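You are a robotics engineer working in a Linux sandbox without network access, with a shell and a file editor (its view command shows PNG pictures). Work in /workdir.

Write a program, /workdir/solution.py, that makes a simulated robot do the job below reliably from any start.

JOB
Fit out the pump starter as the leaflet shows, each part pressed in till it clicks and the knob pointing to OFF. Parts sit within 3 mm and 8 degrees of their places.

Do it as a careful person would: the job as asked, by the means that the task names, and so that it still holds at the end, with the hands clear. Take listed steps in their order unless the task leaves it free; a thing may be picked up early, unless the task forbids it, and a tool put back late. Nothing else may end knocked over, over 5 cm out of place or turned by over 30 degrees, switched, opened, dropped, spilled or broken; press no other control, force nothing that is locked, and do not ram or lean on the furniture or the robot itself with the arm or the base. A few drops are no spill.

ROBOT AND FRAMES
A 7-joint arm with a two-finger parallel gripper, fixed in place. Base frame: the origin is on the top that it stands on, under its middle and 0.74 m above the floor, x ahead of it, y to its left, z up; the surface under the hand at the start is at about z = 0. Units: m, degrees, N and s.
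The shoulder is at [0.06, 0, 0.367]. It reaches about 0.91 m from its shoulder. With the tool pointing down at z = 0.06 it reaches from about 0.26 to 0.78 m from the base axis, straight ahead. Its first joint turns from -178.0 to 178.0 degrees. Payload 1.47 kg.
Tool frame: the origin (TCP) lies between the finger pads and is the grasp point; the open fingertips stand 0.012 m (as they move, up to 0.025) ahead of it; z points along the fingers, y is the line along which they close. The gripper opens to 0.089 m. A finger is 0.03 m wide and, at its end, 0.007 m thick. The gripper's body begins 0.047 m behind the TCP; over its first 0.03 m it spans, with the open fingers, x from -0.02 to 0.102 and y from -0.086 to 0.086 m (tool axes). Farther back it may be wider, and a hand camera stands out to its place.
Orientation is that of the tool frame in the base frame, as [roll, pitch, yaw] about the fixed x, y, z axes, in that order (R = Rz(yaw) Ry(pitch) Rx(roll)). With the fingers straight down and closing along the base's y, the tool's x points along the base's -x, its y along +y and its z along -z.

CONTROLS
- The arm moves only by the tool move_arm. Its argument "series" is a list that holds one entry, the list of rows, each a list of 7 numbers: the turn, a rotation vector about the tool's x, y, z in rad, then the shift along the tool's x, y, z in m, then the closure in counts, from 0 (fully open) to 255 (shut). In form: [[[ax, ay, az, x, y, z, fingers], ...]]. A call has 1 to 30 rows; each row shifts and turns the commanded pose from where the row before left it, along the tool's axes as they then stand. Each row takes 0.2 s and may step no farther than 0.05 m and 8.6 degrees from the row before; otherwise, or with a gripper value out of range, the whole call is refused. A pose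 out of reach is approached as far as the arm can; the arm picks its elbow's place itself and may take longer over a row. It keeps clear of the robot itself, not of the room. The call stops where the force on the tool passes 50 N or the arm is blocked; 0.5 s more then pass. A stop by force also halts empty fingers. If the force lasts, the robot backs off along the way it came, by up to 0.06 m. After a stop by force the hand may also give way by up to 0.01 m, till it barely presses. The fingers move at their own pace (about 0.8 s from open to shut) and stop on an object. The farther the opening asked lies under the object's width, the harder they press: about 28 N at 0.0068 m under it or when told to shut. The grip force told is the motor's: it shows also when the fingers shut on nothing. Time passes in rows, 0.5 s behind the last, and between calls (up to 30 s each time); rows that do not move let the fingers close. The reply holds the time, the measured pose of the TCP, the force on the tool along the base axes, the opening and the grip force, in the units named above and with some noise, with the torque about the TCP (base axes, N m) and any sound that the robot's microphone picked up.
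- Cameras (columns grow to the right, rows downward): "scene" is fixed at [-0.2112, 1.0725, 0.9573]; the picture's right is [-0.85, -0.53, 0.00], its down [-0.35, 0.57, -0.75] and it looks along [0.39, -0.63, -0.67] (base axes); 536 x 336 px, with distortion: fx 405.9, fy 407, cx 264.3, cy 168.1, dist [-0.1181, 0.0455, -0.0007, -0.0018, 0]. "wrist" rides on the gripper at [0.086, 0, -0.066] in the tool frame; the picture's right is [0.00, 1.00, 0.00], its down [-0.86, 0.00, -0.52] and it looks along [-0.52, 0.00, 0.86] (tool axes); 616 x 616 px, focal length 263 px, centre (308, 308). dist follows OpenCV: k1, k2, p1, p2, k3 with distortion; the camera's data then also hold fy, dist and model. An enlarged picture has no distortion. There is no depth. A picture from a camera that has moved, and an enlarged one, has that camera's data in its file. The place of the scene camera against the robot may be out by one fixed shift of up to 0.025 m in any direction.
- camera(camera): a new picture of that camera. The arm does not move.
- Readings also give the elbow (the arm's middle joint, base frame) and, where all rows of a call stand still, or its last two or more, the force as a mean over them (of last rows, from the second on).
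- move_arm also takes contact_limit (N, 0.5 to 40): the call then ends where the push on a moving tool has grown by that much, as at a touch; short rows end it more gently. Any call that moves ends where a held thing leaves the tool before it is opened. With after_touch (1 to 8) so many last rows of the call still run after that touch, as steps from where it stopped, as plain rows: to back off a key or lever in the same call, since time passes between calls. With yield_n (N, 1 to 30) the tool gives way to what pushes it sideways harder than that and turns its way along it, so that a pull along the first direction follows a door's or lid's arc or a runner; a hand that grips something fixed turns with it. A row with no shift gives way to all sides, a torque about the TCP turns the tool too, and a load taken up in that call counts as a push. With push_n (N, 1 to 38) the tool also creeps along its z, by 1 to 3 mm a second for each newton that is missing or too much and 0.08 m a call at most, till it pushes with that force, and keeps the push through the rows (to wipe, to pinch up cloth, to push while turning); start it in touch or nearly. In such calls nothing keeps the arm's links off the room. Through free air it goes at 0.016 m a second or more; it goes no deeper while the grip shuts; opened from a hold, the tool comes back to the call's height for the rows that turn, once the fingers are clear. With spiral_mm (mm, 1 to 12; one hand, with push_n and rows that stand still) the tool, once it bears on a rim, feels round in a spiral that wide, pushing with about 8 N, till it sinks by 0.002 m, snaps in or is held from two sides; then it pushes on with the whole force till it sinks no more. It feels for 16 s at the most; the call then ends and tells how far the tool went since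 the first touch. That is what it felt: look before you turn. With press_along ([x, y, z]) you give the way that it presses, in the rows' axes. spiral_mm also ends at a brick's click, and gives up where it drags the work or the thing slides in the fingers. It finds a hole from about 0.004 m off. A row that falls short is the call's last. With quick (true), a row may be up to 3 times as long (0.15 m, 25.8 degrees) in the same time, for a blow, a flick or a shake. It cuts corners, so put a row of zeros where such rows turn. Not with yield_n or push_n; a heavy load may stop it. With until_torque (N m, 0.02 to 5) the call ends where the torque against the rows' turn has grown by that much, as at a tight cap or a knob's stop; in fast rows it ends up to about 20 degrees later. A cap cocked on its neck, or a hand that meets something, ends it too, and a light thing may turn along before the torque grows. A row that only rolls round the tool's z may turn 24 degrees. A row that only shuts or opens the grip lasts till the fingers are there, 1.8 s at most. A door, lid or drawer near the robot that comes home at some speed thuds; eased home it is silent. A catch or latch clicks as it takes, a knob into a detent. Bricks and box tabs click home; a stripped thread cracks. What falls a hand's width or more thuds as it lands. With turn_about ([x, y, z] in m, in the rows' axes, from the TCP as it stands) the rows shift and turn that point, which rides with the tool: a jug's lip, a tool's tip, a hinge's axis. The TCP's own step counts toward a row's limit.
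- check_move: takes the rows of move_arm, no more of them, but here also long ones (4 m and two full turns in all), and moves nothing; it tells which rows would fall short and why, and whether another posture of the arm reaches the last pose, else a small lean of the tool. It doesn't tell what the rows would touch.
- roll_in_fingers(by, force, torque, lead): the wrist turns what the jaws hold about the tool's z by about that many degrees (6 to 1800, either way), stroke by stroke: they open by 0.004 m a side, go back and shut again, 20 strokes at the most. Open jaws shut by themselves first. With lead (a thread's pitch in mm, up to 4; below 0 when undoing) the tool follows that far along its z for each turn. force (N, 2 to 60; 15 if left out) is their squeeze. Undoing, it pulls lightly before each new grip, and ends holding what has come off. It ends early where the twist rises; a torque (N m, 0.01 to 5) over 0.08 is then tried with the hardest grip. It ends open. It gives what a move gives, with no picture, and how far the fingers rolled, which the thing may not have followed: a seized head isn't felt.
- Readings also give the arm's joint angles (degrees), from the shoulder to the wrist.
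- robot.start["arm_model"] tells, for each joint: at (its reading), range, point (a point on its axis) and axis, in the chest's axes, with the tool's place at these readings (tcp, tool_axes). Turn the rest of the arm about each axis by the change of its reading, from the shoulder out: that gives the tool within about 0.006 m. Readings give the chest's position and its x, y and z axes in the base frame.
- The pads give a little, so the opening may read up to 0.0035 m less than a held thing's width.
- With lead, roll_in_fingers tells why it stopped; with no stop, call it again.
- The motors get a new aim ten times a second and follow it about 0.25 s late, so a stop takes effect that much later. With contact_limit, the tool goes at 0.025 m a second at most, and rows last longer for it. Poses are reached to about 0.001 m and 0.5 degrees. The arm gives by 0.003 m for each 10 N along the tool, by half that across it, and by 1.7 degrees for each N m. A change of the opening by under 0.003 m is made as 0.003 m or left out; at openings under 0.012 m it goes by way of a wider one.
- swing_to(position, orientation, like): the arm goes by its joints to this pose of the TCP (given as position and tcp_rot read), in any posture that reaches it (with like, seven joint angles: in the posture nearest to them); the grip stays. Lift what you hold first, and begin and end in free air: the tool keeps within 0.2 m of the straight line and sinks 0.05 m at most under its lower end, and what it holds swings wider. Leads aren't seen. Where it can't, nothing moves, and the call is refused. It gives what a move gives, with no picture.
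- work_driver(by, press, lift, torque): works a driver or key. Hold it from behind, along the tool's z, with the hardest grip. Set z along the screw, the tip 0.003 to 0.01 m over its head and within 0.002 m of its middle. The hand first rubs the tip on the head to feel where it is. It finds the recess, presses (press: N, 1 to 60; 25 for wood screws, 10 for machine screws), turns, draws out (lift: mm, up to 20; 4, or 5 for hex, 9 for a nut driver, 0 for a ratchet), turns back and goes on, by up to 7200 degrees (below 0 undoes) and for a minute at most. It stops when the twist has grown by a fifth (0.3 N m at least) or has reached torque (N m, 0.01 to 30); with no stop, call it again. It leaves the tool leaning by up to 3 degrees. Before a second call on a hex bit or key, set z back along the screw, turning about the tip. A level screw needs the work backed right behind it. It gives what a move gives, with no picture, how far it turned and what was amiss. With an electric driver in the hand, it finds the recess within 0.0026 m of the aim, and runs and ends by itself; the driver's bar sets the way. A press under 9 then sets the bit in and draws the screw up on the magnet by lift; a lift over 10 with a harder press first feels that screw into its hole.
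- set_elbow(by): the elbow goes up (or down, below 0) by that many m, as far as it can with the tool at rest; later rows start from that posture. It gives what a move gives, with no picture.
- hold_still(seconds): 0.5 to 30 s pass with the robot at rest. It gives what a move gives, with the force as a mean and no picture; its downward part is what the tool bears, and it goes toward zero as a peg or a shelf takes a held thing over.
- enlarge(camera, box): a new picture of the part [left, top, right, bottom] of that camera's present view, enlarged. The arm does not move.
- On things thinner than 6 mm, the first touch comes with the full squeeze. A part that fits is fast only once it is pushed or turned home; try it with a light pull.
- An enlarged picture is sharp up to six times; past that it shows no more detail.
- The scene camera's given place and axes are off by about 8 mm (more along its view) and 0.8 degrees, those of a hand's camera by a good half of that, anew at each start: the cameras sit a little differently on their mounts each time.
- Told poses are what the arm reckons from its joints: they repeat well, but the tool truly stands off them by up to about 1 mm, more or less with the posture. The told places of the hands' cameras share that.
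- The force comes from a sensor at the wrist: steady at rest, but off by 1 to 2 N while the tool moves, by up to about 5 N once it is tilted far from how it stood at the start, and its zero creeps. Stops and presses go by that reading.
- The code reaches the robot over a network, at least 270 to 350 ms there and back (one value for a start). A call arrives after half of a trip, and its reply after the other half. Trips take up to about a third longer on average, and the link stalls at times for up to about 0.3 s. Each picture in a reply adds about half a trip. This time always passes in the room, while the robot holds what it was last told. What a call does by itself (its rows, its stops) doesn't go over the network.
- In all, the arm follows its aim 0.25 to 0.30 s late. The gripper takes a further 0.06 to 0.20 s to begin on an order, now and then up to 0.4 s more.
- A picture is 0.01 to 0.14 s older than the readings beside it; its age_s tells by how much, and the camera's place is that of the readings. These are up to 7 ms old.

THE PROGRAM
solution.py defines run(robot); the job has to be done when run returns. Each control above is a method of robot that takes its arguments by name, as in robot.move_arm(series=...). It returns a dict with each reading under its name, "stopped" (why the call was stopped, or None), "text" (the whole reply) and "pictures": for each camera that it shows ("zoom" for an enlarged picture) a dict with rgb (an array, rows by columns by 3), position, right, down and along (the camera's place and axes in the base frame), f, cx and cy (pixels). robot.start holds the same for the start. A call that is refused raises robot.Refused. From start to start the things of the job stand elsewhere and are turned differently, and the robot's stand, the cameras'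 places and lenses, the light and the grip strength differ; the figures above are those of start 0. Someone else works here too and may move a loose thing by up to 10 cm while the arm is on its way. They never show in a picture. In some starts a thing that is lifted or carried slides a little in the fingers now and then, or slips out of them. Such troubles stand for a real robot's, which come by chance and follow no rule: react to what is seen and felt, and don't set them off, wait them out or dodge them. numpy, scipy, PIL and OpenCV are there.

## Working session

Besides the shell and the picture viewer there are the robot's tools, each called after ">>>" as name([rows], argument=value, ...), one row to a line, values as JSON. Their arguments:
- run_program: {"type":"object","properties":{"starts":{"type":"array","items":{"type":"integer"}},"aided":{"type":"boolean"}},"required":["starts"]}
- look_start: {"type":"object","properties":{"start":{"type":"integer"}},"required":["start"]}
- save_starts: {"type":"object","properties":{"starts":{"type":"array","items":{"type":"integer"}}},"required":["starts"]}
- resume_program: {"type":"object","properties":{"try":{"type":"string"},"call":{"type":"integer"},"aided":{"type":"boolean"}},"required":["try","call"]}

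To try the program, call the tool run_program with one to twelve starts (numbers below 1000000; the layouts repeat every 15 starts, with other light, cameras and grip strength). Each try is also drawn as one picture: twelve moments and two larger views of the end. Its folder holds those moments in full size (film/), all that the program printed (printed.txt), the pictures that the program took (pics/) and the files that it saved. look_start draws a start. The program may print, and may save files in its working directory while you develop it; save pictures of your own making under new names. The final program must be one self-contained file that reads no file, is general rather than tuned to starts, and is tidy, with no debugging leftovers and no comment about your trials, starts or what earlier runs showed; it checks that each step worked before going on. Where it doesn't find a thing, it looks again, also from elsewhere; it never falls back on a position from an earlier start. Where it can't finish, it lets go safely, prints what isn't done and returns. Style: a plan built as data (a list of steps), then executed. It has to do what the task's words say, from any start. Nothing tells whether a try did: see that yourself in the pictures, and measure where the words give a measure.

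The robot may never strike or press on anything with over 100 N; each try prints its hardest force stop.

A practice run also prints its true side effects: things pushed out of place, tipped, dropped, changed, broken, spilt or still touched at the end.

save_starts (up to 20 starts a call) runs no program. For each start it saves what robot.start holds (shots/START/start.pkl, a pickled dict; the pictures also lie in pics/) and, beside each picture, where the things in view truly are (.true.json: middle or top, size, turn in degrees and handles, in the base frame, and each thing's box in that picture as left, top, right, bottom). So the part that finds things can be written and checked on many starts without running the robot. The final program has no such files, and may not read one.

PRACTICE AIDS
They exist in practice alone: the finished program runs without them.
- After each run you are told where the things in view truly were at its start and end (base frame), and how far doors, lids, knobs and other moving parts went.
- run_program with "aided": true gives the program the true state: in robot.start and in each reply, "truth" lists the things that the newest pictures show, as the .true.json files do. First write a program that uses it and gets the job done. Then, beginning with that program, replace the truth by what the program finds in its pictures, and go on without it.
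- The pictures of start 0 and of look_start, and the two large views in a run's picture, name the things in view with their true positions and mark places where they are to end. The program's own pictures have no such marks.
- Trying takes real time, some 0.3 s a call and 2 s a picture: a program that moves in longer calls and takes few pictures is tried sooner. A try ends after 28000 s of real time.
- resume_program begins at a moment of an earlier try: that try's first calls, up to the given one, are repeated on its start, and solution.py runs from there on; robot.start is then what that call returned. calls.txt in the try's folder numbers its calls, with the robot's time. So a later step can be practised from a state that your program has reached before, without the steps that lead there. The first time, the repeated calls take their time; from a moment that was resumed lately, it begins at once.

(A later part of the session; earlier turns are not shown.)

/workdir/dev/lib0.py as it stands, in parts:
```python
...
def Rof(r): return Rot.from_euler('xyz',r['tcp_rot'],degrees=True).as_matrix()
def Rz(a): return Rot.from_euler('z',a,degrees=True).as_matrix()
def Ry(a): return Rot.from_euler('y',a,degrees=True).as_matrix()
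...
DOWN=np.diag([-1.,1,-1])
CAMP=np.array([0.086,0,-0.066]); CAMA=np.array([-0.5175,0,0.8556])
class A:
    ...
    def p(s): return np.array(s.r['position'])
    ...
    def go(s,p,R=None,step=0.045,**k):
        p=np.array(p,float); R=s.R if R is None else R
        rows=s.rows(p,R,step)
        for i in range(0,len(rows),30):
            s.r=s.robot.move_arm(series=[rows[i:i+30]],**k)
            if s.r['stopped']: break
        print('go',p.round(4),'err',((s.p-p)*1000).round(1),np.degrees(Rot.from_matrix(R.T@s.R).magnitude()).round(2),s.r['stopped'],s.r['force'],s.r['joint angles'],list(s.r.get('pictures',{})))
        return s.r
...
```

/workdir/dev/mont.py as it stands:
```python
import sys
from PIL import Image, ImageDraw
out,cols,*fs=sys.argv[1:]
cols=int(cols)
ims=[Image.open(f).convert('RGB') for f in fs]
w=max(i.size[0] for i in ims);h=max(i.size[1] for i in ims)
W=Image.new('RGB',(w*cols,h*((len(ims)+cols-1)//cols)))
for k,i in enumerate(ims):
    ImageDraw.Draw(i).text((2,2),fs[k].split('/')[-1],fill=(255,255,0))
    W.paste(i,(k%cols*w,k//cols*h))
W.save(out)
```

View /tmp/a.png

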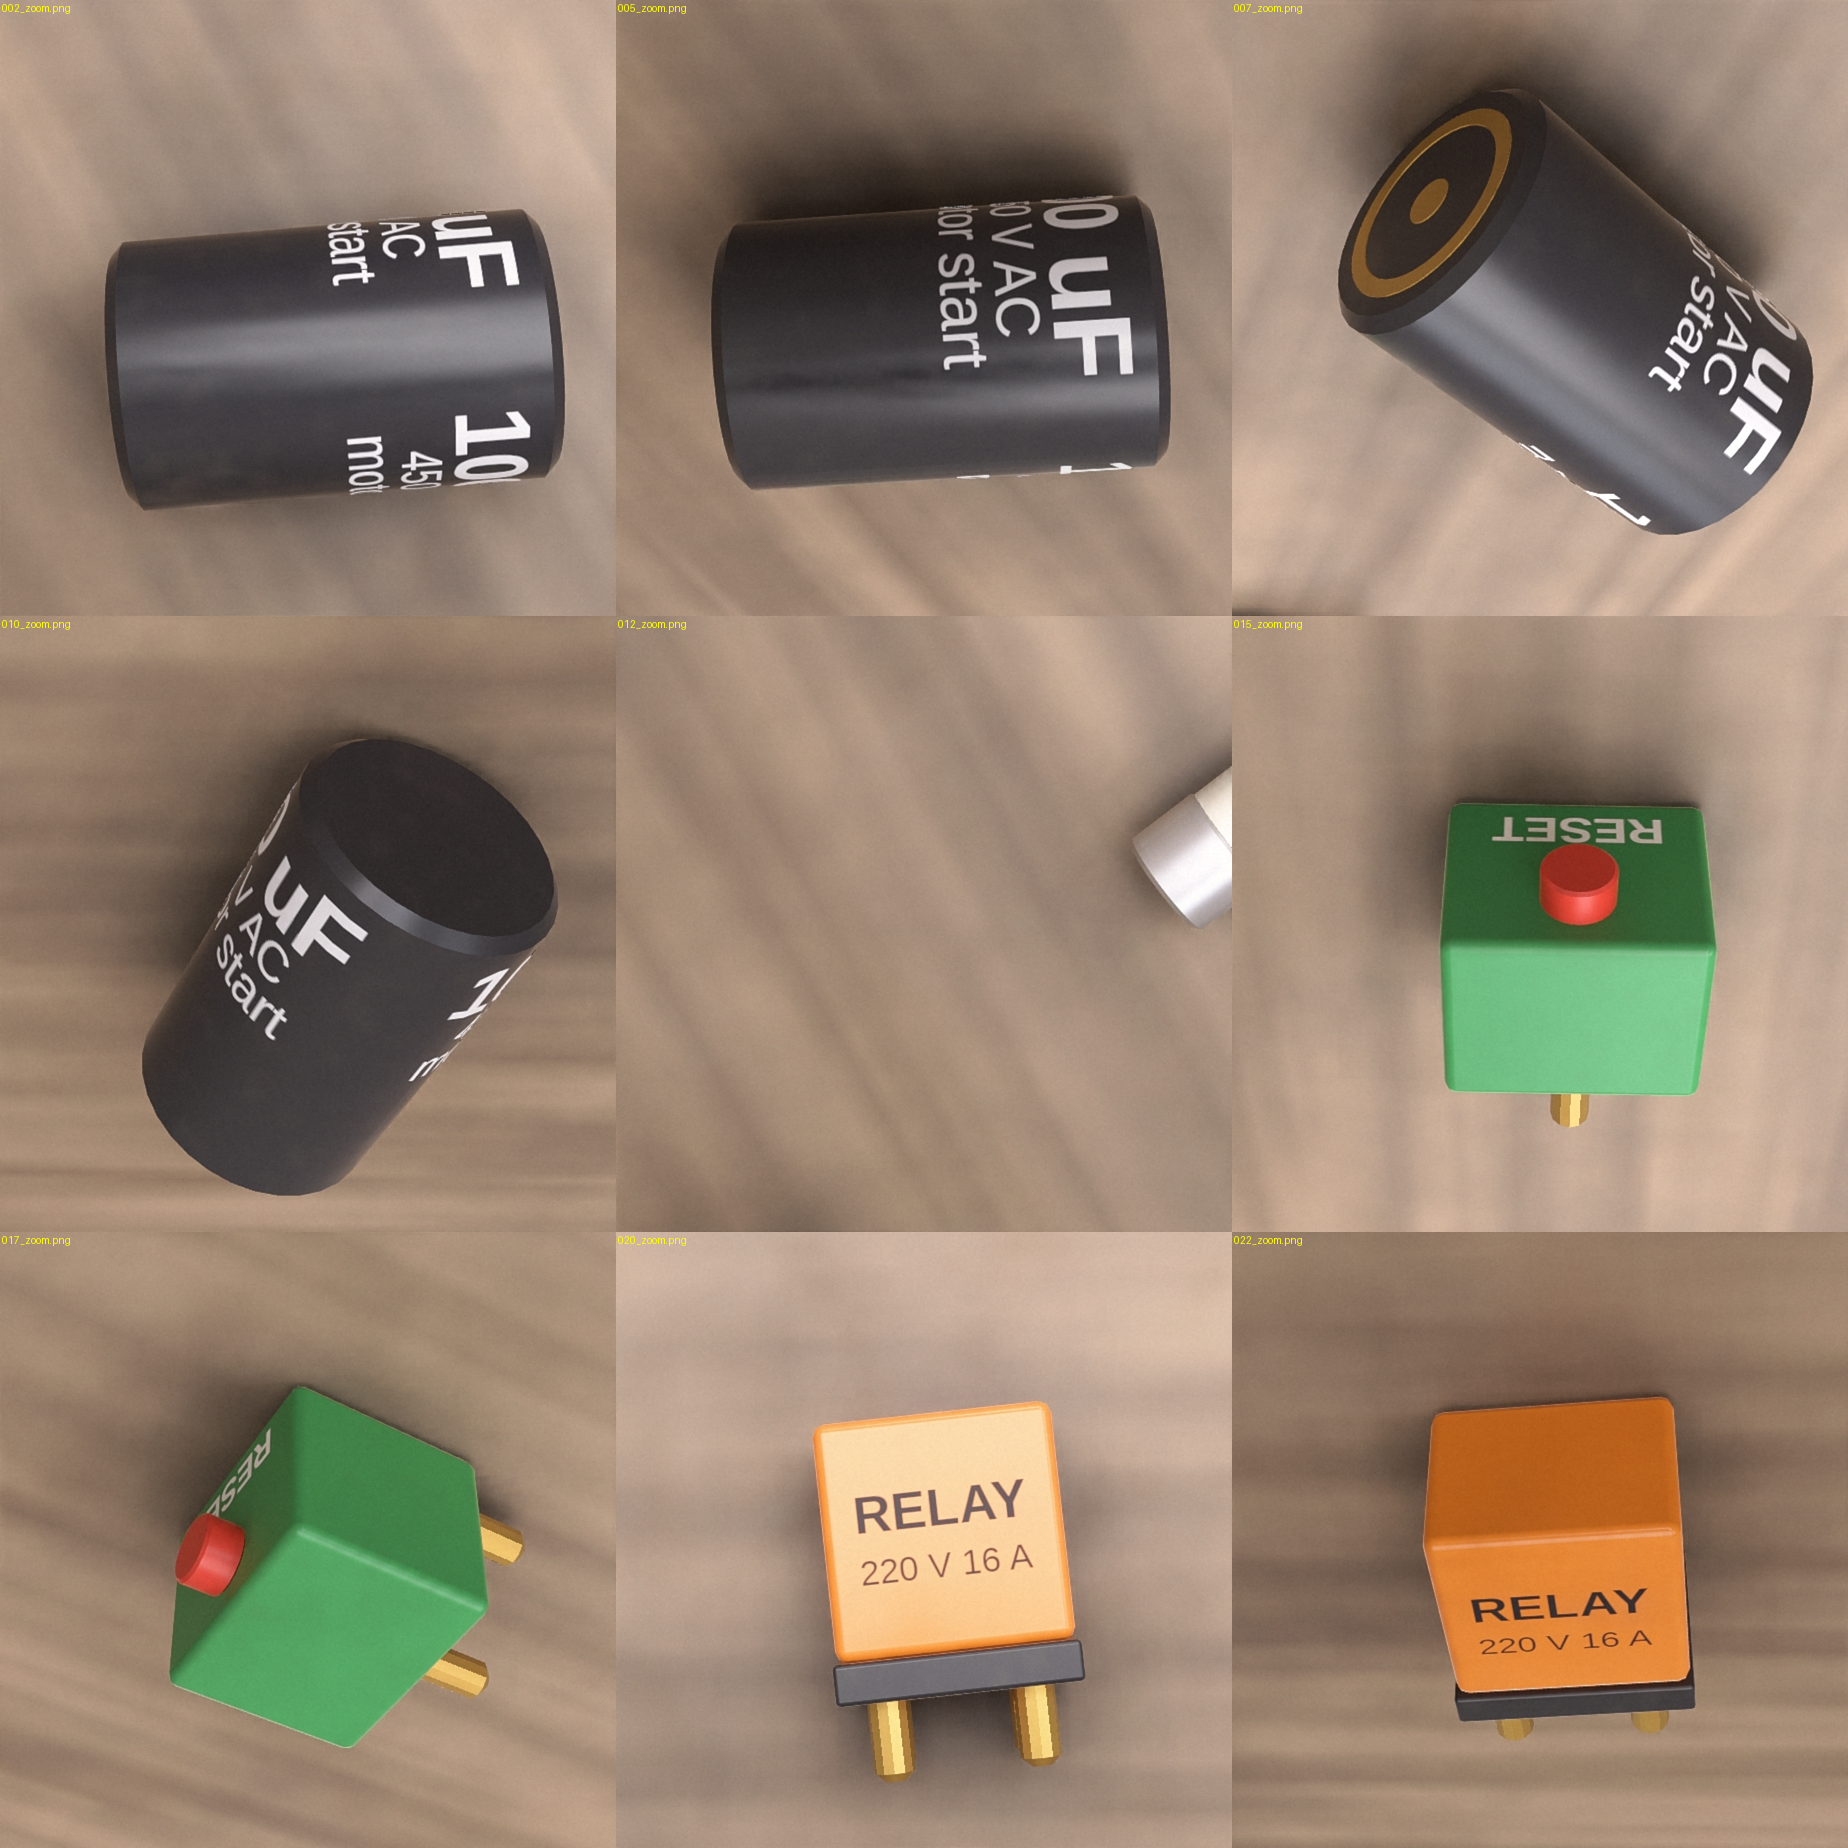

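View /tmp/b.png

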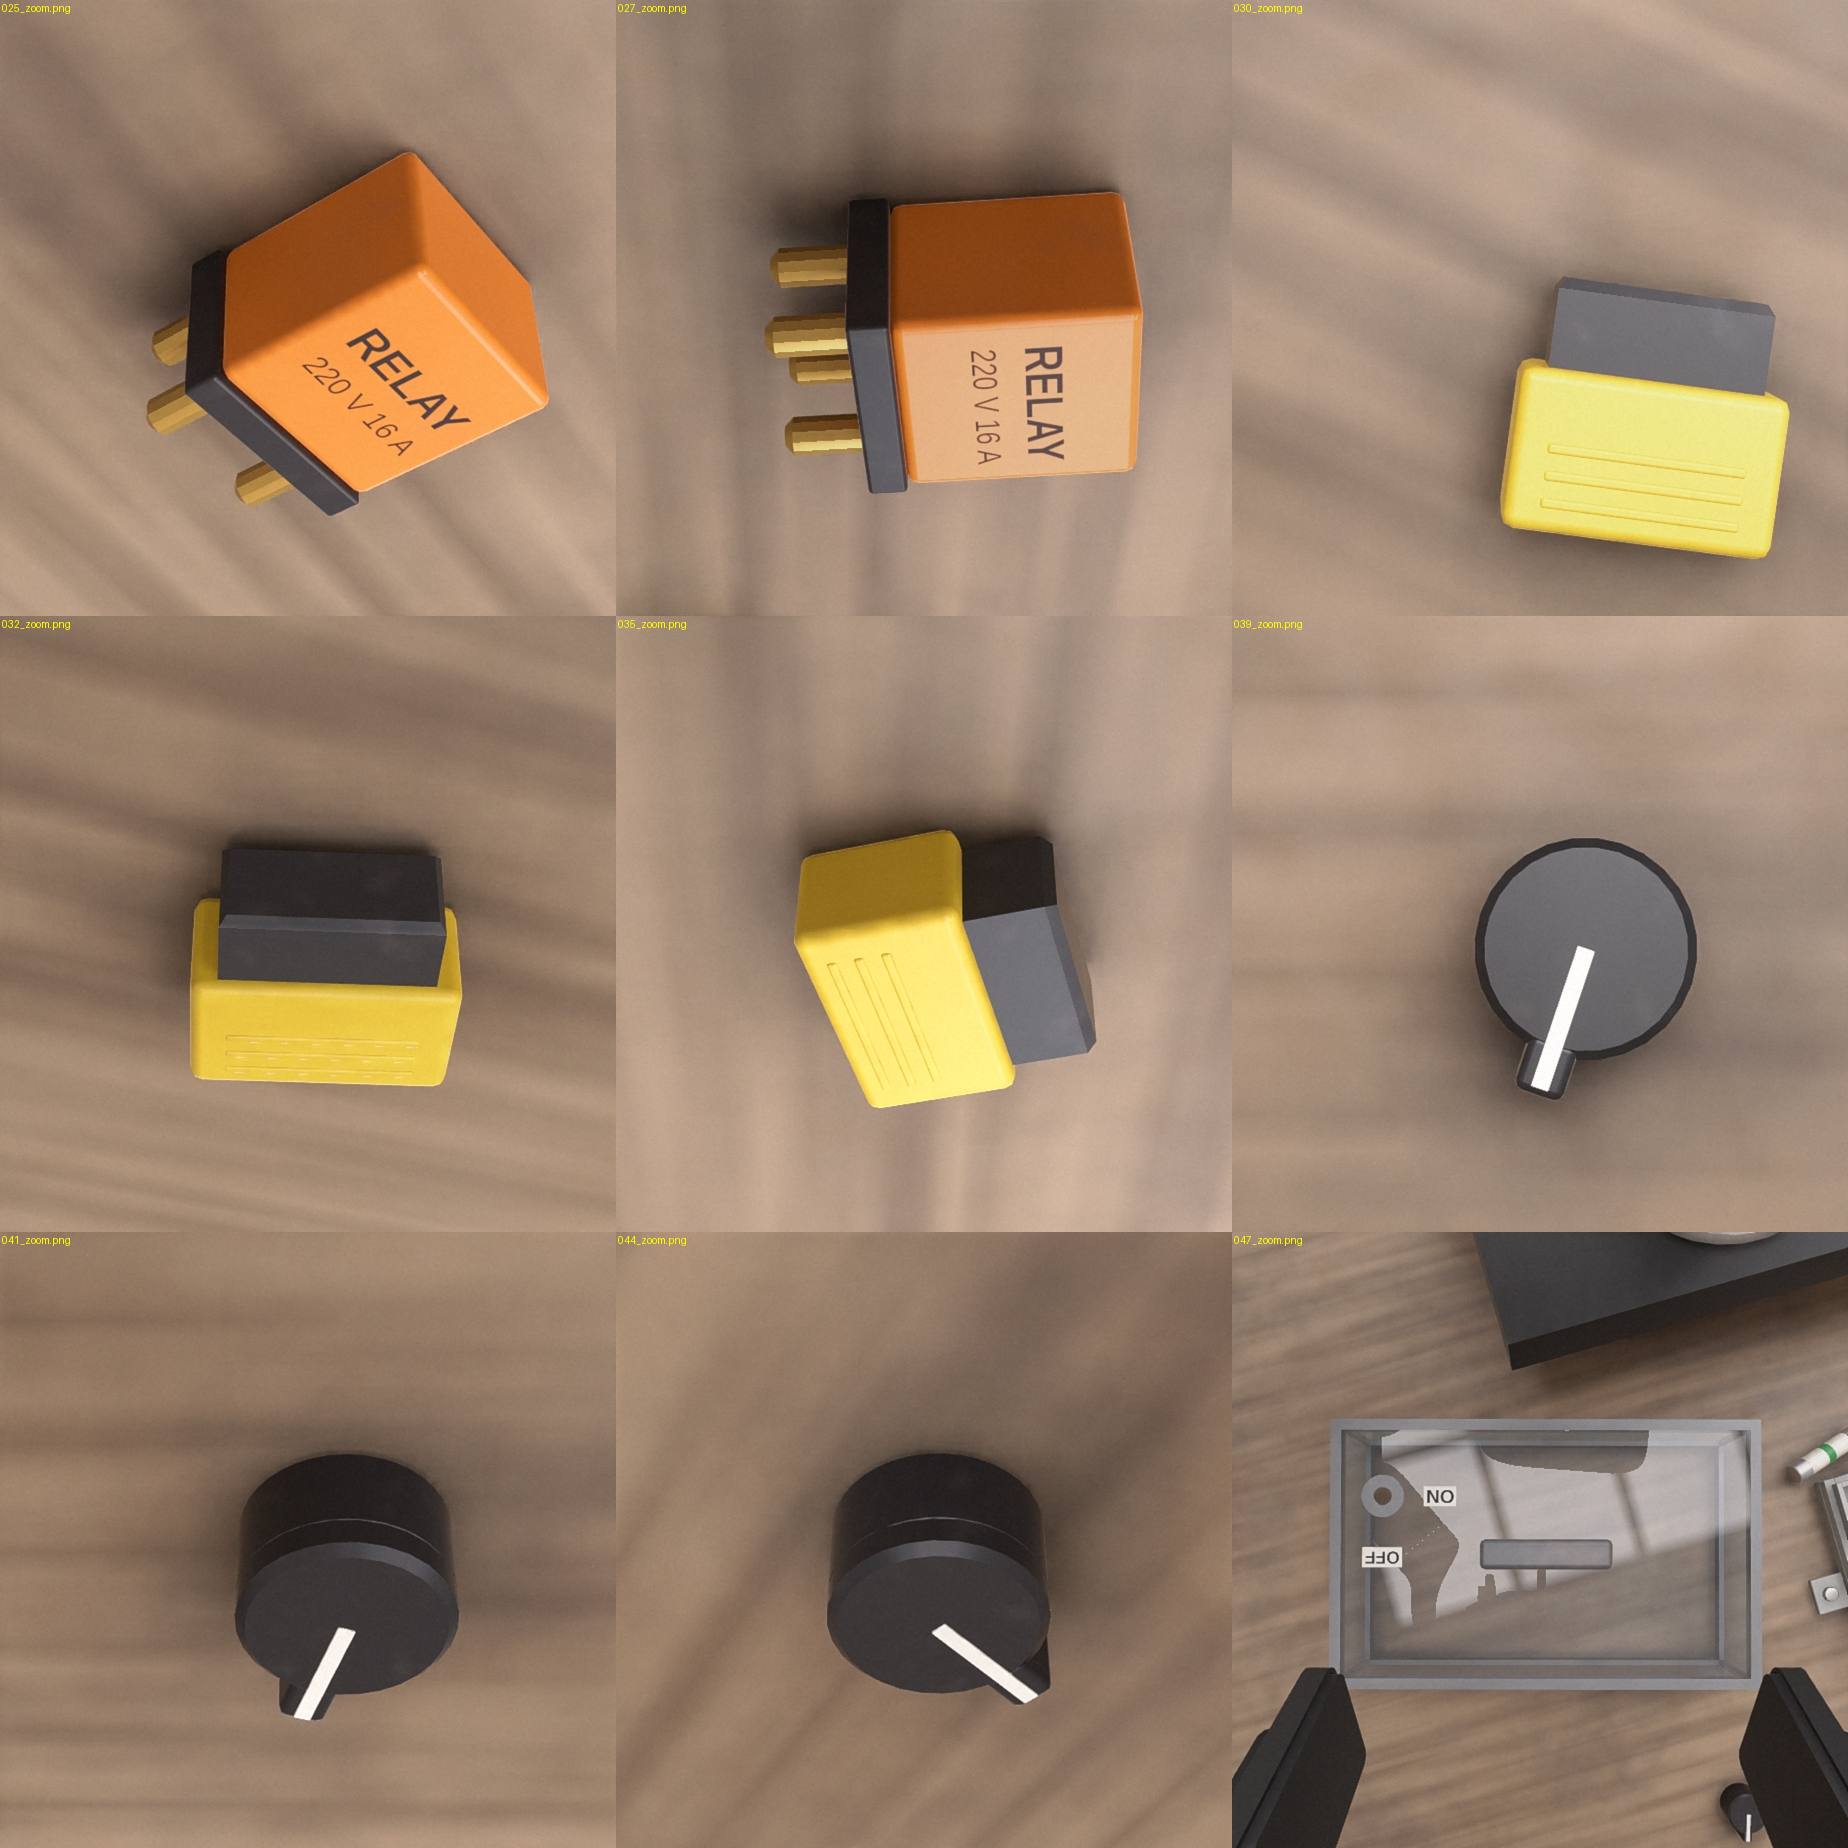

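View /tmp/c.png

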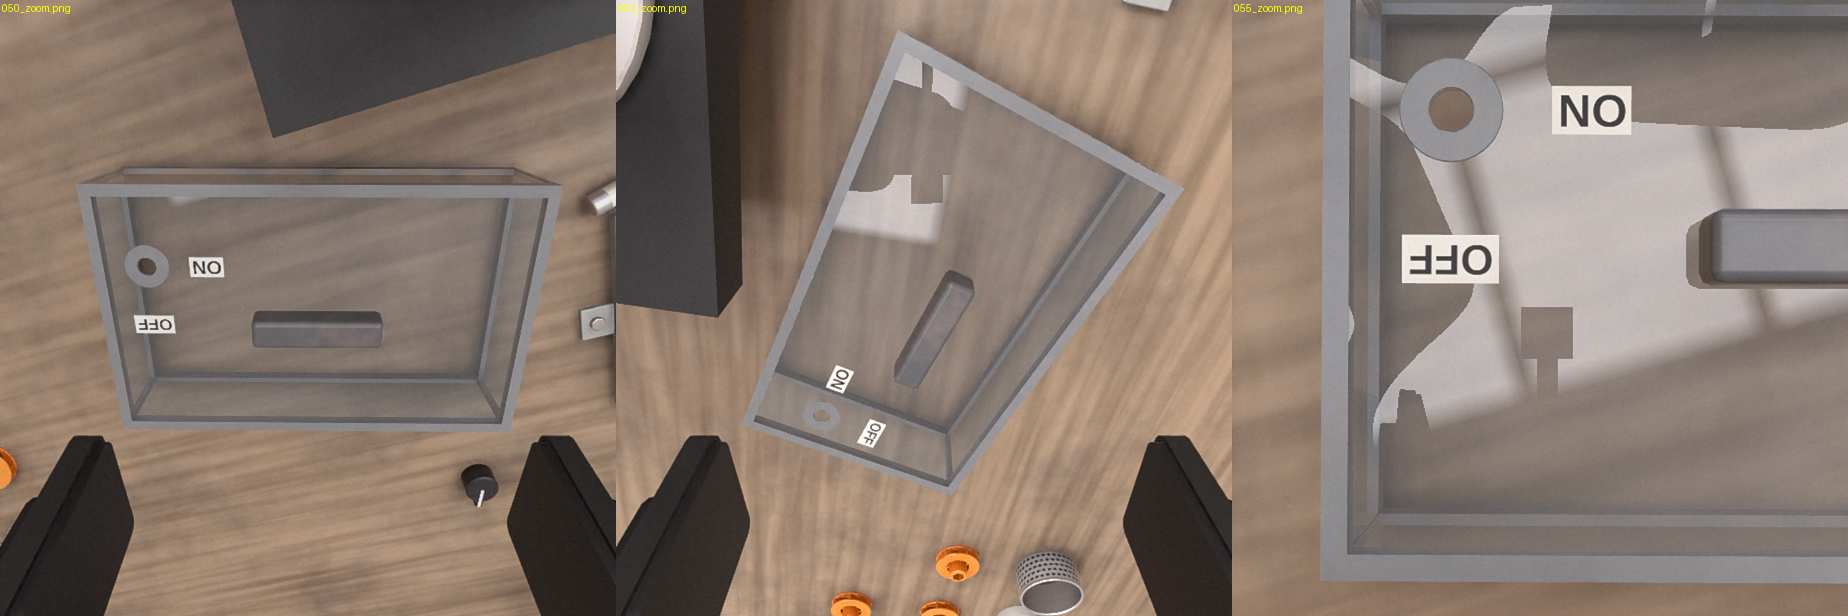

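```bash
cd /workdir/dev; cat > kin0.py <<'E'
class Kin:
    def __init__(s,start):
        m=start['arm_model']; s.q0=np.radians(m['at']); s.lim=np.radians(m['range'])
        c=np.array(start['chest position'])
        s.pt=np.array(m['point'])+c; s.ax=np.array(m['axis']); s.ax/=np.linalg.norm(s.ax,axis=1)[:,None]
        s.tcp=np.array(m['tcp'])+c; s.R0=Rof(start)
    def fk(s,q):
        R=np.eye(3);t=np.zeros(3);P=[];Ax=[]
        for i in range(7):
            P.append(R@s.pt[i]+t);Ax.append(R@s.ax[i])
            r=cv2.Rodrigues(s.ax[i]*(q[i]-s.q0[i]))[0]
            t=t+R@(s.pt[i]-r@s.pt[i]);R=R@r
        return R@s.tcp+t,R@s.R0,np.array(P),np.array(Ax)
    def ik(s,p,R,q=None):
        best=None
        az=np.arctan2(p[1],p[0]-0.06)
        seeds=[q] if q is not None else [np.array([az,0.3,0,1.6,0,1.2,j]) for j in (-2,0,2)]
        for q in seeds:
            for it in range(150):
                pp,RR,P,Ax=s.fk(q)
                e=np.r_[p-pp,0.3*cv2.Rodrigues(R@RR.T)[0].ravel()]
                J=np.r_[np.cross(Ax,pp-P).T,0.3*Ax.T]
                Ji=J.T@np.linalg.inv(J@J.T+1e-4*np.eye(6))
                n=np.zeros(7);n[2]=-0.3*q[2]
                d=Ji@e+((np.eye(7)-Ji@J)@n if it<100 else 0)
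                d*=min(1,0.4/np.abs(d).max())
                q=np.clip(q+d,s.lim[:,0]+0.1,s.lim[:,1]-0.1)
            c=np.linalg.norm(e)*1000+abs(q[2])
            if best is None or c<best[0]: best=(c,q)
        return best[1]
def swing(a,p,R):
    K=Kin(a.robot.start); p=np.array(p,float); q=K.ik(p,R); t0=a.r['time']
    try:
        a.r=a.robot.swing_to(position=[float(x) for x in p],orientation=[float(x) for x in Rot.from_matrix(R).as_euler('xyz',degrees=True)],like=[float(x) for x in np.degrees(q)])
    except a.robot.Refused as e:
        print('REFUSED',e); return False
    print('swing err',((a.p-p)*1000).round(1),np.degrees(Rot.from_matrix(R.T@a.R).magnitude()).round(2),a.r['stopped'],'dq',(np.array(a.r['joint angles'])-np.degrees(q)).round(1),'fk',((K.fk(np.radians(a.r['joint angles']))[0]-a.p)*1000).round(1),round(a.r['time']-t0,1))
    return True
def lookpose(target,dist,yaw,tilt):
    R=Rz(yaw)@Ry(-(tilt-31.17))@DOWN
    return np.array(target)-dist*R@CAMA-R@CAMP,R
def zoom_scene(robot,p,half):
    c=robot.start['pictures']['scene'];d=np.array(p)-c['position']
    u=c['cx']+c['f']*(d@c['right'])/(d@c['along']);v=c['cy']+c['f']*(d@c['down'])/(d@c['along'])
    return robot.enlarge(camera='scene',box=[int(u-half*1.6),int(v-half),int(u+half*1.6),int(v+half)])
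E
cat > e3.py <<'E'
def run(robot):
    a=A(robot)
    for d,yaw,t in [(0.24,0,0),(0.24,0,31),(0.24,60,31),(0.24,110,31),(0.24,-60,31),(0.24,-120,31),(0.26,170,25),(0.24,90,5),(0.24,-90,5),(0.25,30,50),(0.25,-70,50)]:
        if swing(a,*lookpose([0.33,0.175,0.02],d,yaw,t)):
            robot.enlarge(camera='wrist',box=[148,148,468,468])
            if yaw in(0,90,-90) :
                robot.enlarge(camera='wrist',box=[158,228,318,388])
                robot.enlarge(camera='wrist',box=[298,228,458,388])
    swing(a,[0.3,0.3,0.25],DOWN)
    c=robot.start['pictures']['scene']
    yaw=np.degrees(np.arctan2(c['along'][1],c['along'][0]))
    for dy in (0,90):
        R=Rz(yaw+dy)@DOWN
        swing(a,[0.28,0.48,0.25],R)
        for g in (0,170,255):
            a.g=g; a.r=robot.move_arm(series=[[[0,0,0,0,0,0,g]]]); print(g,a.r['gripper_width'])
            zoom_scene(robot,a.p+[0,0,0.06],65)
            robot.camera(camera='wrist')
    swing(a,[0.27,0.33,0.1],DOWN)
    for g in (0,60,120,150,180,210,230,255):
        a.g=g; a.r=robot.move_arm(series=[[[0,0,0,0,0,0,g]]])
        a.go([0.27,0.33,0.035],DOWN)
        a.r=robot.move_arm(series=[[[0,0,0,0,0,0.002,g]]*15],contact_limit=3)
        print(g,a.r['gripper_width'],a.r['position'],a.r['force'],a.r['stopped'],a.r['time'])
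        a.r=robot.hold_still(seconds=0.5);print('  ',a.r['position'],a.r['force'])
        a.r=robot.move_arm(series=[[[0,0,0,0,0,-0.02,g]]]);print('  ',a.r['position'],a.r['force'])
    print(robot.check_move(series=[[[0,0,0,-0.6,0,0,0]]]))
E
cat lib0.py kin0.py e3.py | sed "s/^        print('go'.*//" > ../solution.py
```

```text
(no output)
```

>>> run_program(starts=[10])

```text
start 10: the program ran to its end; ended at 137 s after 93 calls; force stops 0; side effects: none; picture: runs/005_start10/film.png
truly, at the start (base frame, m): black start capacitor middle [0.198, 0.468, 0.018], turned 65.0 degrees; silver run capacitor middle [0.444, 0.097, 0.014], turned 68.0 degrees; orange plug-in relay middle [0.354, 0.393, 0.011], turned -84.0 degrees; green overload trip middle [0.324, 0.635, 0.013], turned -1.0 degrees; cartridge fuse middle [0.228, 0.06, 0.007], turned -163.0 degrees; cartridge fuse middle [0.221, 0.583, 0.007], turned 101.0 degrees; red link plug middle [0.186, 0.183, 0.007], turned 27.0 degrees; yellow link plug middle [0.393, 0.491, 0.007], turned -163.0 degrees; blue link plug middle [0.428, 0.283, 0.007], turned -98.0 degrees; clear starter cover middle [0.239, -0.14, 0.04], turned -106.0 degrees; black pointer knob middle [0.442, -0.061, 0.008], turned -108.0 degrees; pump starter leaflet middle [0.596, 0.214, 0.133], turned -90.0 degrees
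truly, at the end (base frame, m): black start capacitor middle [0.198, 0.468, 0.018], turned 65.0 degrees; silver run capacitor middle [0.444, 0.097, 0.014], turned 68.0 degrees; orange plug-in relay middle [0.354, 0.393, 0.011], turned -84.0 degrees; green overload trip middle [0.324, 0.635, 0.013], turned -1.0 degrees; cartridge fuse middle [0.228, 0.06, 0.007], turned -163.0 degrees; cartridge fuse middle [0.221, 0.583, 0.007], turned 101.0 degrees; red link plug middle [0.186, 0.183, 0.007], turned 27.0 degrees; yellow link plug middle [0.393, 0.491, 0.007], turned -163.0 degrees; blue link plug middle [0.428, 0.283, 0.007], turned -98.0 degrees; clear starter cover middle [0.239, -0.14, 0.04], turned -106.0 degrees; black pointer knob middle [0.442, -0.061, 0.008], turned -108.0 degrees; pump starter leaflet middle [0.596, 0.214, 0.133], turned -90.0 degrees
long as the tool got 83.0
   [0.2697, 0.3297, 0.0322] [0.2, 0.1, 0.6]
   [0.2694, 0.3296, 0.0517] [0.0, 0.3, 0.1]
60 0.0675 [0.2703, 0.3311, 0.0312] [-0.2, 1.2, 1.0] stopped in row 5: the force on the tool changed by as much as was asked; the commanded pose now lies on the row's line, as far along as the tool got 90.0
   [0.2703, 0.3308, 0.0312] [0.1, 1.7, 1.2]
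   [0.27, 0.3297, 0.0508] [0.2, 0.3, 0.4]
120 0.0468 [0.2701, 0.3311, 0.0233] [0.6, 0.0, 0.9] stopped in row 8: the force on the tool changed by as much as was asked; the commanded pose now lies on the row's line, as far along as the tool got 97.7
   [0.2698, 0.3309, 0.0233] [0.2, 0.0, 0.8]
   [0.2699, 0.3298, 0.0434] [0.1, -0.1, 0.2]
150 0.0367 [0.2699, 0.3303, 0.0245] [0.0, 0.0, 0.7] stopped in row 7: the force on the tool changed by as much as was asked; the commanded pose now lies on the row's line, as far along as the tool got 105.0
   [0.2699, 0.3303, 0.0245] [0.3, 0.1, 0.3]
   [0.2692, 0.3298, 0.0442] [0.1, -0.3, 0.4]
180 0.026 [0.2707, 0.3301, 0.0253] [0.0, -0.3, 0.8] stopped in row 7: the force on the tool changed by as much as was asked; the commanded pose now lies on the row's line, as far along as the tool got 112.0
   [0.2707, 0.3302, 0.0253] [0.1, -0.1, 0.3]
   [0.2703, 0.3297, 0.0455] [0.5, -0.3, 0.3]
210 0.016 [0.2709, 0.3306, 0.0253] [0.1, -0.1, 0.5] stopped in row 7: the force on the tool changed by as much as was asked; the commanded pose now lies on the row's line, as far along as the tool got 119.1
   [0.2708, 0.3305, 0.0253] [-0.1, -0.2, 0.1]
   [0.2697, 0.33, 0.0448] [0.3, 0.0, 0.0]
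230 0.0081 [0.2707, 0.3298, 0.025] [0.5, 0.0, 0.5] stopped in row 7: the force on the tool changed by as much as was asked; the commanded pose now lies on the row's line, as far along as the tool got 126.4
   [0.2707, 0.3298, 0.025] [0.3, 0.1, 0.4]
   [0.2707, 0.3296, 0.0445] [0.5, 0.2, 0.2]
255 0.0 [0.2705, 0.3308, 0.0244] [0.2, 0.0, 0.6] stopped in row 8: the force on the tool changed by as much as was asked; the commanded pose now lies on the row's line, as far along as the tool got 133.6
   [0.2704, 0.3307, 0.0244] [0.1, 0.2, 0.7]
   [0.2698, 0.3293, 0.0441] [0.5, 0.0, 0.3]
{'stopped': None, 'text': 'would fall short: row 1 (row 1: the arm is stretched; short by 0.169 m and 0.0 degrees; no clear posture reaches the last pose from here)', 'would fall short': 'row 1 (row 1: the arm is stretched; short by 0.169 m and 0.0 degrees; no clear posture reaches the last pose from here)', 'pictures': {}}
```

```bash
cd /workdir/runs/005_start10; cut -c1-420 printed.txt; ls pics | grep png | tr '\n' ' '
```

```text
swing err [-0.  -0.4 -0.6] 0.25 None dq [-1.5  0.2  1.5 -0.1 -0.3  0.   0.2] fk [-0.1  0.5 -0.1] 1.6
swing err [-0.1  0.  -0.4] 0.16 None dq [-0.2  0.   0.2  0.   0.3 -0.  -0.3] fk [-0.3  0.   0. ] 3.6
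swing err [-0.2 -0.3 -0.1] 0.36 None dq [-1.3 -0.1  1.3  0.2  1.1 -0.2 -1.2] fk [-0.  -0.1 -0.3] 8.6
swing err [ 0.1 -0.5  0.4] 0.28 None dq [ 0.2  0.1 -0.4 -0.2  0.3  0.2 -0.4] fk [ 0.5  0.2 -0.1] 2.7
swing err [-0.1 -0.2 -0.3] 0.14 None dq [ 0.1  0.  -0.1  0.1 -0.1 -0.2 -0.1] fk [ 0.  -0.1 -0.2] 5.2
swing err [0.4 0.7 0.3] 0.23 None dq [-2.6  0.1  2.6 -0.2  0.3  0.1 -0.1] fk [0.6 0.1 0.3] 2.8
swing err [ 0.  -0.1 -0.1] 0.03 None dq [-2.  -0.   2.2  0.1  0.7 -0.1 -0.5] fk [-0.3  0.2 -0.1] 3.2
swing err [-0.4 -0.2 -0.2] 0.12 None dq [-0.7  0.   0.7 -0.   0.  -0.  -0.1] fk [0.3 0.6 0.1] 3.7
swing err [-0.3 -0.  -0. ] 0.29 None dq [ 1.6  0.1 -1.9 -0.  -0.5  0.   0. ] fk [-0.  -0.1 -0.1] 8.1
swing err [-0.3  0.3  0.4] 0.27 None dq [-165.4   94.7   32.4   -7.4  -72.2 -183.8   19.6] fk [-0.5  0.  -0.2] 6.7
solution.py:62: RuntimeWarning: divide by zero encountered in scalar divide
  d*=min(1,0.4/np.abs(d).max())
swing err [-0.6  0.1  0. ] 0.1 None dq [-2.7  0.   2.7  0.  -0.2  0.1  0.3] fk [-0.   0.1 -0.1] 4.0
swing err [ 0.  -0.2 -0.1] 0.22 None dq [-0.4  0.1  0.5 -0.1 -0.1  0.2  0. ] fk [-0.1 -0.  -0.2] 3.5
swing err [ 0.1 -0.4 -0.2] 0.25 None dq [-1.5  0.   1.5 -0.1 -0.2  0.   0.3] fk [0.  0.7 0.4] 3.1
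0 0.0888
170 0.0297
255 0.0
swing err [-0.4 -0.4 -0.3] 0.1 None dq [-4.6  0.   5.   0.1 -1.5 -0.1  1.1] fk [-0.6  0.4 -0.3] 4.1
0 0.0888
170 0.0297
255 0.0
swing err [ 0.3 -0.3 -0.2] 0.25 None dq [-2.8 -0.   2.5  0.  -1.4 -0.1  1. ] fk [0.3 0.4 0.4] 3.0
0 0.0888 [0.2699, 0.3299, 0.0322] [0.3, 0.3, 0.6] stopped in row 3: the force on the tool changed by as much as was asked; the commanded pose now lies on the row's line, as far along as the tool got 83.0
   [0.2697, 0.3297, 0.0322] [0.2, 0.1, 0.6]
   [0.2694, 0.3296, 0.0517] [0.0, 0.3, 0.1]
60 0.0675 [0.2703, 0.3311, 0.0312] [-0.2, 1.2, 1.0] stopped in row 5: the force on the tool changed by as much as was asked; the commanded pose now lies on the row's line, as far along as the tool got 90.0
   [0.2703, 0.3308, 0.0312] [0.1, 1.7, 1.2]
   [0.27, 0.3297, 0.0508] [0.2, 0.3, 0.4]
120 0.0468 [0.2701, 0.3311, 0.0233] [0.6, 0.0, 0.9] stopped in row 8: the force on the tool changed by as much as was asked; the commanded pose now lies on the row's line, as far along as the tool got 97.7
   [0.2698, 0.3309, 0.0233] [0.2, 0.0, 0.8]
   [0.2699, 0.3298, 0.0434] [0.1, -0.1, 0.2]
150 0.0367 [0.2699, 0.3303, 0.0245] [0.0, 0.0, 0.7] stopped in row 7: the force on the tool changed by as much as was asked; the commanded pose now lies on the row's line, as far along as the tool got 105.0
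   [0.2699, 0.3303, 0.0245] [0.3, 0.1, 0.3]
   [0.2692, 0.3298, 0.0442] [0.1, -0.3, 0.4]
180 0.026 [0.2707, 0.3301, 0.0253] [0.0, -0.3, 0.8] stopped in row 7: the force on the tool changed by as much as was asked; the commanded pose now lies on the row's line, as far along as the tool got 112.0
   [0.2707, 0.3302, 0.0253] [0.1, -0.1, 0.3]
   [0.2703, 0.3297, 0.0455] [0.5, -0.3, 0.3]
210 0.016 [0.2709, 0.3306, 0.0253] [0.1, -0.1, 0.5] stopped in row 7: the force on the tool changed by as much as was asked; the commanded pose now lies on the row's line, as far along as the tool got 119.1
   [0.2708, 0.3305, 0.0253] [-0.1, -0.2, 0.1]
   [0.2697, 0.33, 0.0448] [0.3, 0.0, 0.0]
230 0.0081 [0.2707, 0.3298, 0.025] [0.5, 0.0, 0.5] stopped in row 7: the force on the tool changed by as much as was asked; the commanded pose now lies on the row's line, as far along as the tool got 126.4
   [0.2707, 0.3298, 0.025] [0.3, 0.1, 0.4]
   [0.2707, 0.3296, 0.0445] [0.5, 0.2, 0.2]
255 0.0 [0.2705, 0.3308, 0.0244] [0.2, 0.0, 0.6] stopped in row 8: the force on the tool changed by as much as was asked; the commanded pose now lies on the row's line, as far along as the tool got 133.6
   [0.2704, 0.3307, 0.0244] [0.1, 0.2, 0.7]
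   [0.2698, 0.3293, 0.0441] [0.5, 0.0, 0.3]
{'stopped': None, 'text': 'would fall short: row 1 (row 1: the arm is stretched; short by 0.169 m and 0.0 degrees; no clear posture reaches the last pose from here)', 'would fall short': 'row 1 (row 1: the arm is stretched; short by 0.169 m and 0.0 degrees; no clear posture reaches the last pose from here)', 'pictures': {}}
000_scene.png 000_wrist.png 002_zoom.png 003_zoom.png 004_zoom.png 007_zoom.png 008_zoom.png 009_zoom.png 012_zoom.png 014_zoom.png 017_zoom.png 019_zoom.png 022_zoom.png 024_zoom.png 025_zoom.png 026_zoom.png 030_zoom.png 031_zoom.png 032_zoom.png 035_zoom.png 037_zoom.png 042_zoom.png 043_wrist.png 046_zoom.png 047_wrist.png 049_zoom.png 051_wrist.png 055_zoom.png 056_wrist.png 058_zoom.png 059_wrist.png 062_zoom.png 063_wrist.png 
```

```bash
cd /workdir/runs/005_start10/pics; python3 /workdir/dev/mont.py /tmp/a.png 3 042* 046* 049* 055_zoom.png 058_zoom.png 062_zoom.png 2>/dev/null || python3 /workdir/dev/mont.py /tmp/a.png 3 042_zoom.png 046_zoom.png 049_zoom.png 055_zoom.png 058_zoom.png 062_zoom.png; python3 /workdir/dev/mont.py /tmp/b.png 2 047_wrist.png 051_wrist.png; cat 046_zoom.json
```

```text
{"position": [0.0539, 0.9851, 0.6367], "right": [-0.9743, -0.2252, 0.0], "down": [-0.1356, 0.5866, -0.7984], "along": [0.1798, -0.7779, -0.6021], "f": 796.3, "cx": 410.8, "cy": 253.1, "age_s": 0.03}
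```

View /tmp/a.png

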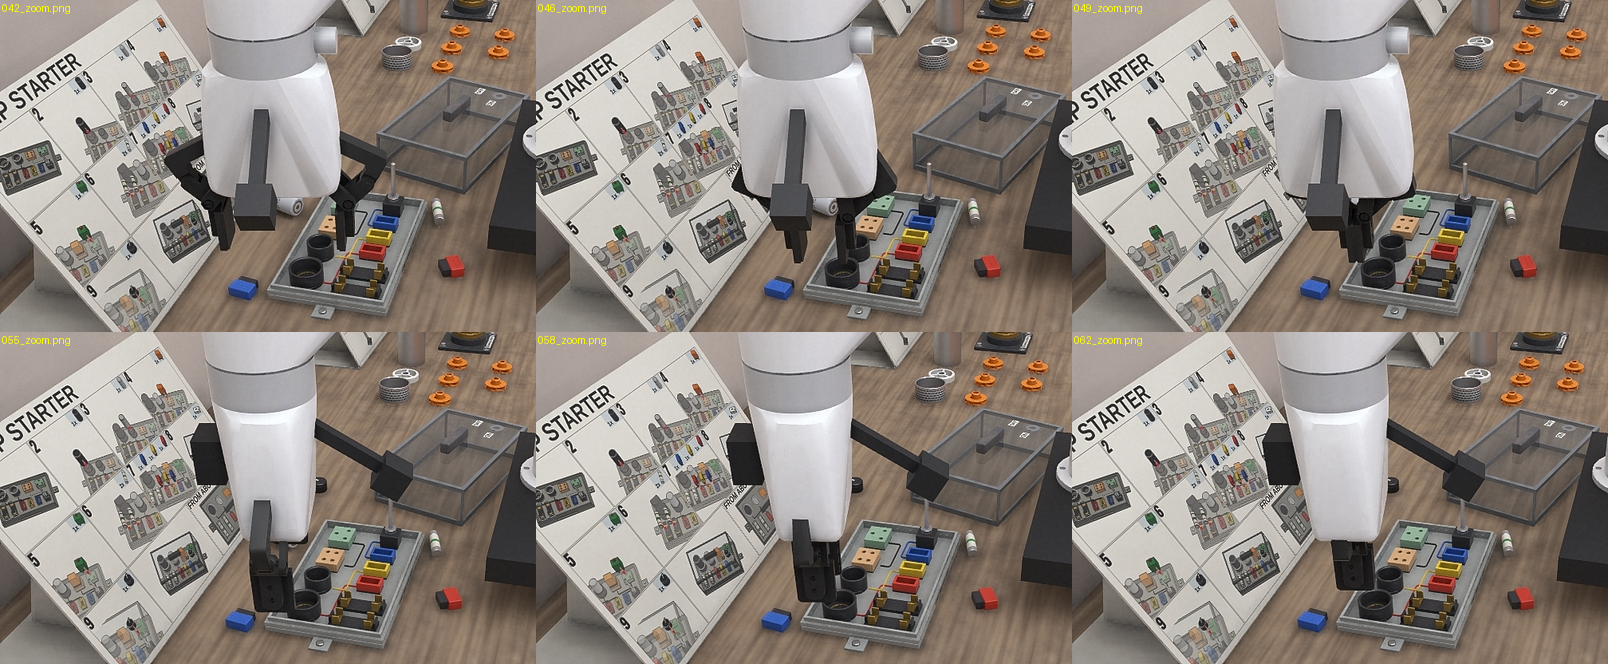

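View /tmp/b.png

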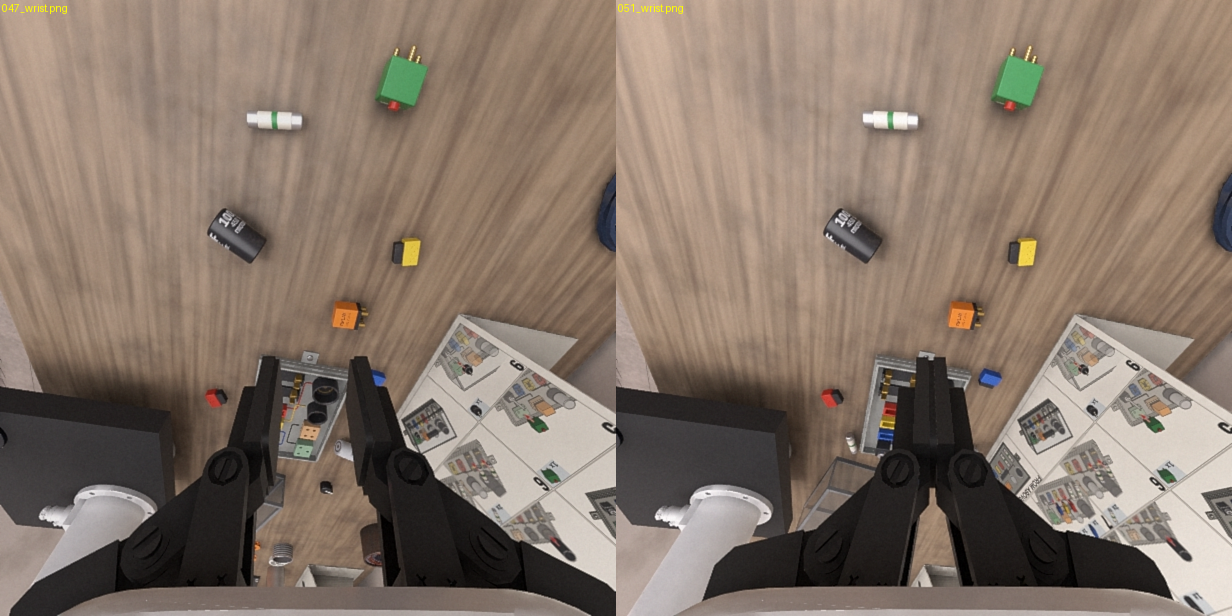

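```bash
cd /workdir/dev; cat > v0.py <<'E'
import numpy as np, cv2, json, glob
from PIL import Image
from scipy.optimize import least_squares
def rod(v): return cv2.Rodrigues(np.asarray(v,float))[0]
def loadpic(f):
    j=json.load(open(f[:-4]+'.json')); j['rgb']=np.array(Image.open(f).convert('RGB')); return j
def cam(j,he):
    R=np.array([j['right'],j['down'],j['along']]).T; u,_,v=np.linalg.svd(R); R=u@v
    return np.array(j['position'])+R@he[:3],R@rod(he[3:])
def proj(j,he,P):
    p,R=cam(j,he);c=(np.atleast_2d(P)-p)@R
    return c[:,:2]/c[:,2:]*j['f']+[j['cx'],j['cy']]
def back(j,he,uv,z):
    p,R=cam(j,he);d=np.c_[(np.atleast_2d(uv)-[j['cx'],j['cy']])/j['f'],np.ones(len(np.atleast_2d(uv)))]@R.T
    return p+d*((z-p[2])/d[:,2])[:,None]
E
cat > cal1.py <<'E'
from v0 import *
fs=sorted(glob.glob('../runs/005_start10/pics/0[0-3]*zoom.png'))
V=[loadpic(f) for f in fs]
print([(v['f'],v['cx'],v['cy']) for v in V[:3]])
def holes(j):
    im=j['rgb'].astype(np.float32);g=im.mean(2)
    k=int(j['f']/0.22*0.009)|1
    cl=cv2.morphologyEx(cv2.GaussianBlur(g,(0,0),0.7),cv2.MORPH_CLOSE,cv2.getStructuringElement(cv2.MORPH_ELLIPSE,(k,k)))
    m=((g<0.62*cl)&(cl>120)).astype(np.uint8)
    n,l,st,c=cv2.connectedComponentsWithStats(m);out=[]
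    for i in range(1,n):
        a=st[i,4]*(0.23/j['f'])**2*1e6
        if 6<a<45 and st[i,4]>0.55*st[i,2]*st[i,3]:
            mm=cv2.dilate((l==i).astype(np.uint8),np.ones((3,3)))>0
            w=np.clip((0.85-g/cl)/0.35,0,1)*mm;yy,xx=np.nonzero(w)
            out.append([np.average(xx,weights=w[yy,xx]),np.average(yy,weights=w[yy,xx])])
    return np.array(out)
H=[holes(v) for v in V]
he=np.zeros(6)
P=back(V[0],he,H[0],0.022);print(P.round(4))
P=P[(P[:,0]>0.34)&(P[:,0]<0.385)&(P[:,1]<0.18)&(P[:,1]>0.07)];print(len(P))
obs=[]
for i,(v,h) in enumerate(zip(V,H)):
    if len(h)<3: continue
    Q=back(v,he,h,0.022)[:,:2];best=None
    for a in P[:,:2]:
        for b in Q:
            if np.linalg.norm(a-b)<0.016:
                D=np.linalg.norm(P[:,None,:2]+b-a-Q[None],axis=2);sc=(D.min(1)<0.003).sum()
                if best is None or sc>best[0]: best=(sc,D)
    if best and best[0]>=6:
        for k in range(len(P)):
            if best[1][k].min()<0.003: obs.append((i,k,h[best[1][k].argmin()]))
    print(i,len(h),best and best[0],end=' | ')
def res(x,off=0.5):
    Q=x[6:].reshape(-1,3)
    return np.concatenate([(proj(V[i],x[:6],Q[k])[0]-(uv+off))/V[i]['f']*230 for i,k,uv in obs])
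for off in (0,0.5):
    s=least_squares(res,np.r_[he,P.ravel()],args=(off,),x_scale=1e-3);print('\noff',off,'rms mm',s.fun.std(),s.x[:3]*1000,np.degrees(s.x[3:6]))
print(s.x[6:].reshape(-1,3).round(5))
r=s.fun.reshape(-1,2);ii=np.array([o[0] for o in obs])
print({int(i):r[ii==i].mean(0).round(2).tolist() for i in np.unique(ii)})
np.save('he10.npy',s.x[:6])
E
python3 cal1.py
```

```text
[(506.5, 308.0, 308.0), (1013.0, 577.5, 308.0), (1013.0, 38.5, 308.0)]
[[0.2679 0.267  0.022 ]
 [0.2921 0.0624 0.022 ]
 [0.3021 0.1934 0.022 ]
 [0.3285 0.2081 0.022 ]
 [0.3593 0.1121 0.022 ]
 [0.3538 0.0803 0.022 ]
 [0.3538 0.1006 0.022 ]
 [0.3548 0.1381 0.022 ]
 [0.3547 0.1563 0.022 ]
 [0.3668 0.1381 0.022 ]
 [0.3669 0.1563 0.022 ]
 [0.369  0.0904 0.022 ]
 [0.3875 0.2835 0.022 ]
 [0.4229 0.1098 0.022 ]]
8
0 14 8 | 1 8 8 | 3 14 7 | 4 10 7 | 6 9 7 | 7 10 7 | 8 10 7 | 9 10 7 | 10 10 7 | 11 17 8 | 12 9 6 | 13 4 None | 14 18 8 | 16 6 5 | 17 12 6 | 18 9 5 | 
off 0 rms mm 0.14896195593054973 [-2.32962511 -4.09046964  5.17325539] [ 0.43243966 -0.16715885  0.05524905]

off 0.5 rms mm 0.14242151206959258 [-2.35956076 -4.16916096  6.00918344] [ 0.45331919 -0.20875941  0.03217586]
[[0.35473 0.10708 0.00895]
 [0.34737 0.07962 0.0218 ]
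 [0.34734 0.0995  0.02177]
 [0.34827 0.136   0.02149]
 [0.34826 0.15376 0.02139]
 [0.36012 0.13599 0.02145]
 [0.3601  0.15376 0.02141]
 [0.36216 0.08956 0.02179]]
{0: [0.04, 0.0], 1: [-0.0, -0.07], 3: [0.09, 0.03], 4: [-0.04, 0.15], 6: [0.02, -0.08], 7: [-0.07, 0.06], 8: [-0.1, -0.08], 9: [0.19, -0.04], 10: [0.04, 0.16], 11: [0.06, 0.11], 12: [0.01, -0.03], 14: [0.04, -0.12], 17: [-0.35, -0.09]}
```

```bash
cd /workdir/dev; cat > cal2.py <<'E'
from v0 import *
fs=sorted(glob.glob('../runs/005_start10/pics/0[0-3]*zoom.png'))
V=[loadpic(f) for f in fs]; he=np.load('he10.npy')
O=np.array([0.3182,0.170,0]);RB=np.array([[0,1,0],[-1,0,0],[0,0,1.]])
def ortho(v,org,ex,ey,w,h,s=5):
    X,Y=np.meshgrid(np.arange(w*s)/s,np.arange(h*s)/s)
    P=(np.array(org)+X[...,None]*np.array(ex)+Y[...,None]*np.array(ey)).reshape(-1,3)/1000@RB.T+O
    uv=(proj(v,he,P)-0.5).reshape(h*s,w*s,2).astype(np.float32)
    return cv2.remap(v['rgb'],uv,None,cv2.INTER_CUBIC)
if __name__=='__main__':
    a=ortho(V[1],[-145,85,21.5],[1,0,0],[0,-1,0],290,170);b=ortho(V[2],[-145,85,21.5],[1,0,0],[0,-1,0],290,170)
    a=np.where(a.sum(2,keepdims=True)>0,a,b);a[:,725:]=b[:,725:] if b[400,1200].sum()>0 else a[:,725:]
    a=np.ascontiguousarray(a)
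    for x in range(-140,145,20):
        cv2.line(a,((x+145)*5,0),((x+145)*5,12),(255,255,0));cv2.putText(a,str(x),((x+145)*5-10,26),0,0.45,(255,255,0))
    for y in range(-80,85,20):
        cv2.line(a,(0,(85-y)*5),(12,(85-y)*5),(255,255,0));cv2.putText(a,str(y),(14,(85-y)*5+4),0,0.45,(255,255,0))
    Image.fromarray(a).save('/tmp/a.png')
    W=np.hstack([V[4]['rgb'],V[5]['rgb']]);Image.fromarray(W).save('/tmp/b.png')
E
python3 cal2.py
```

```text
(no output)
```

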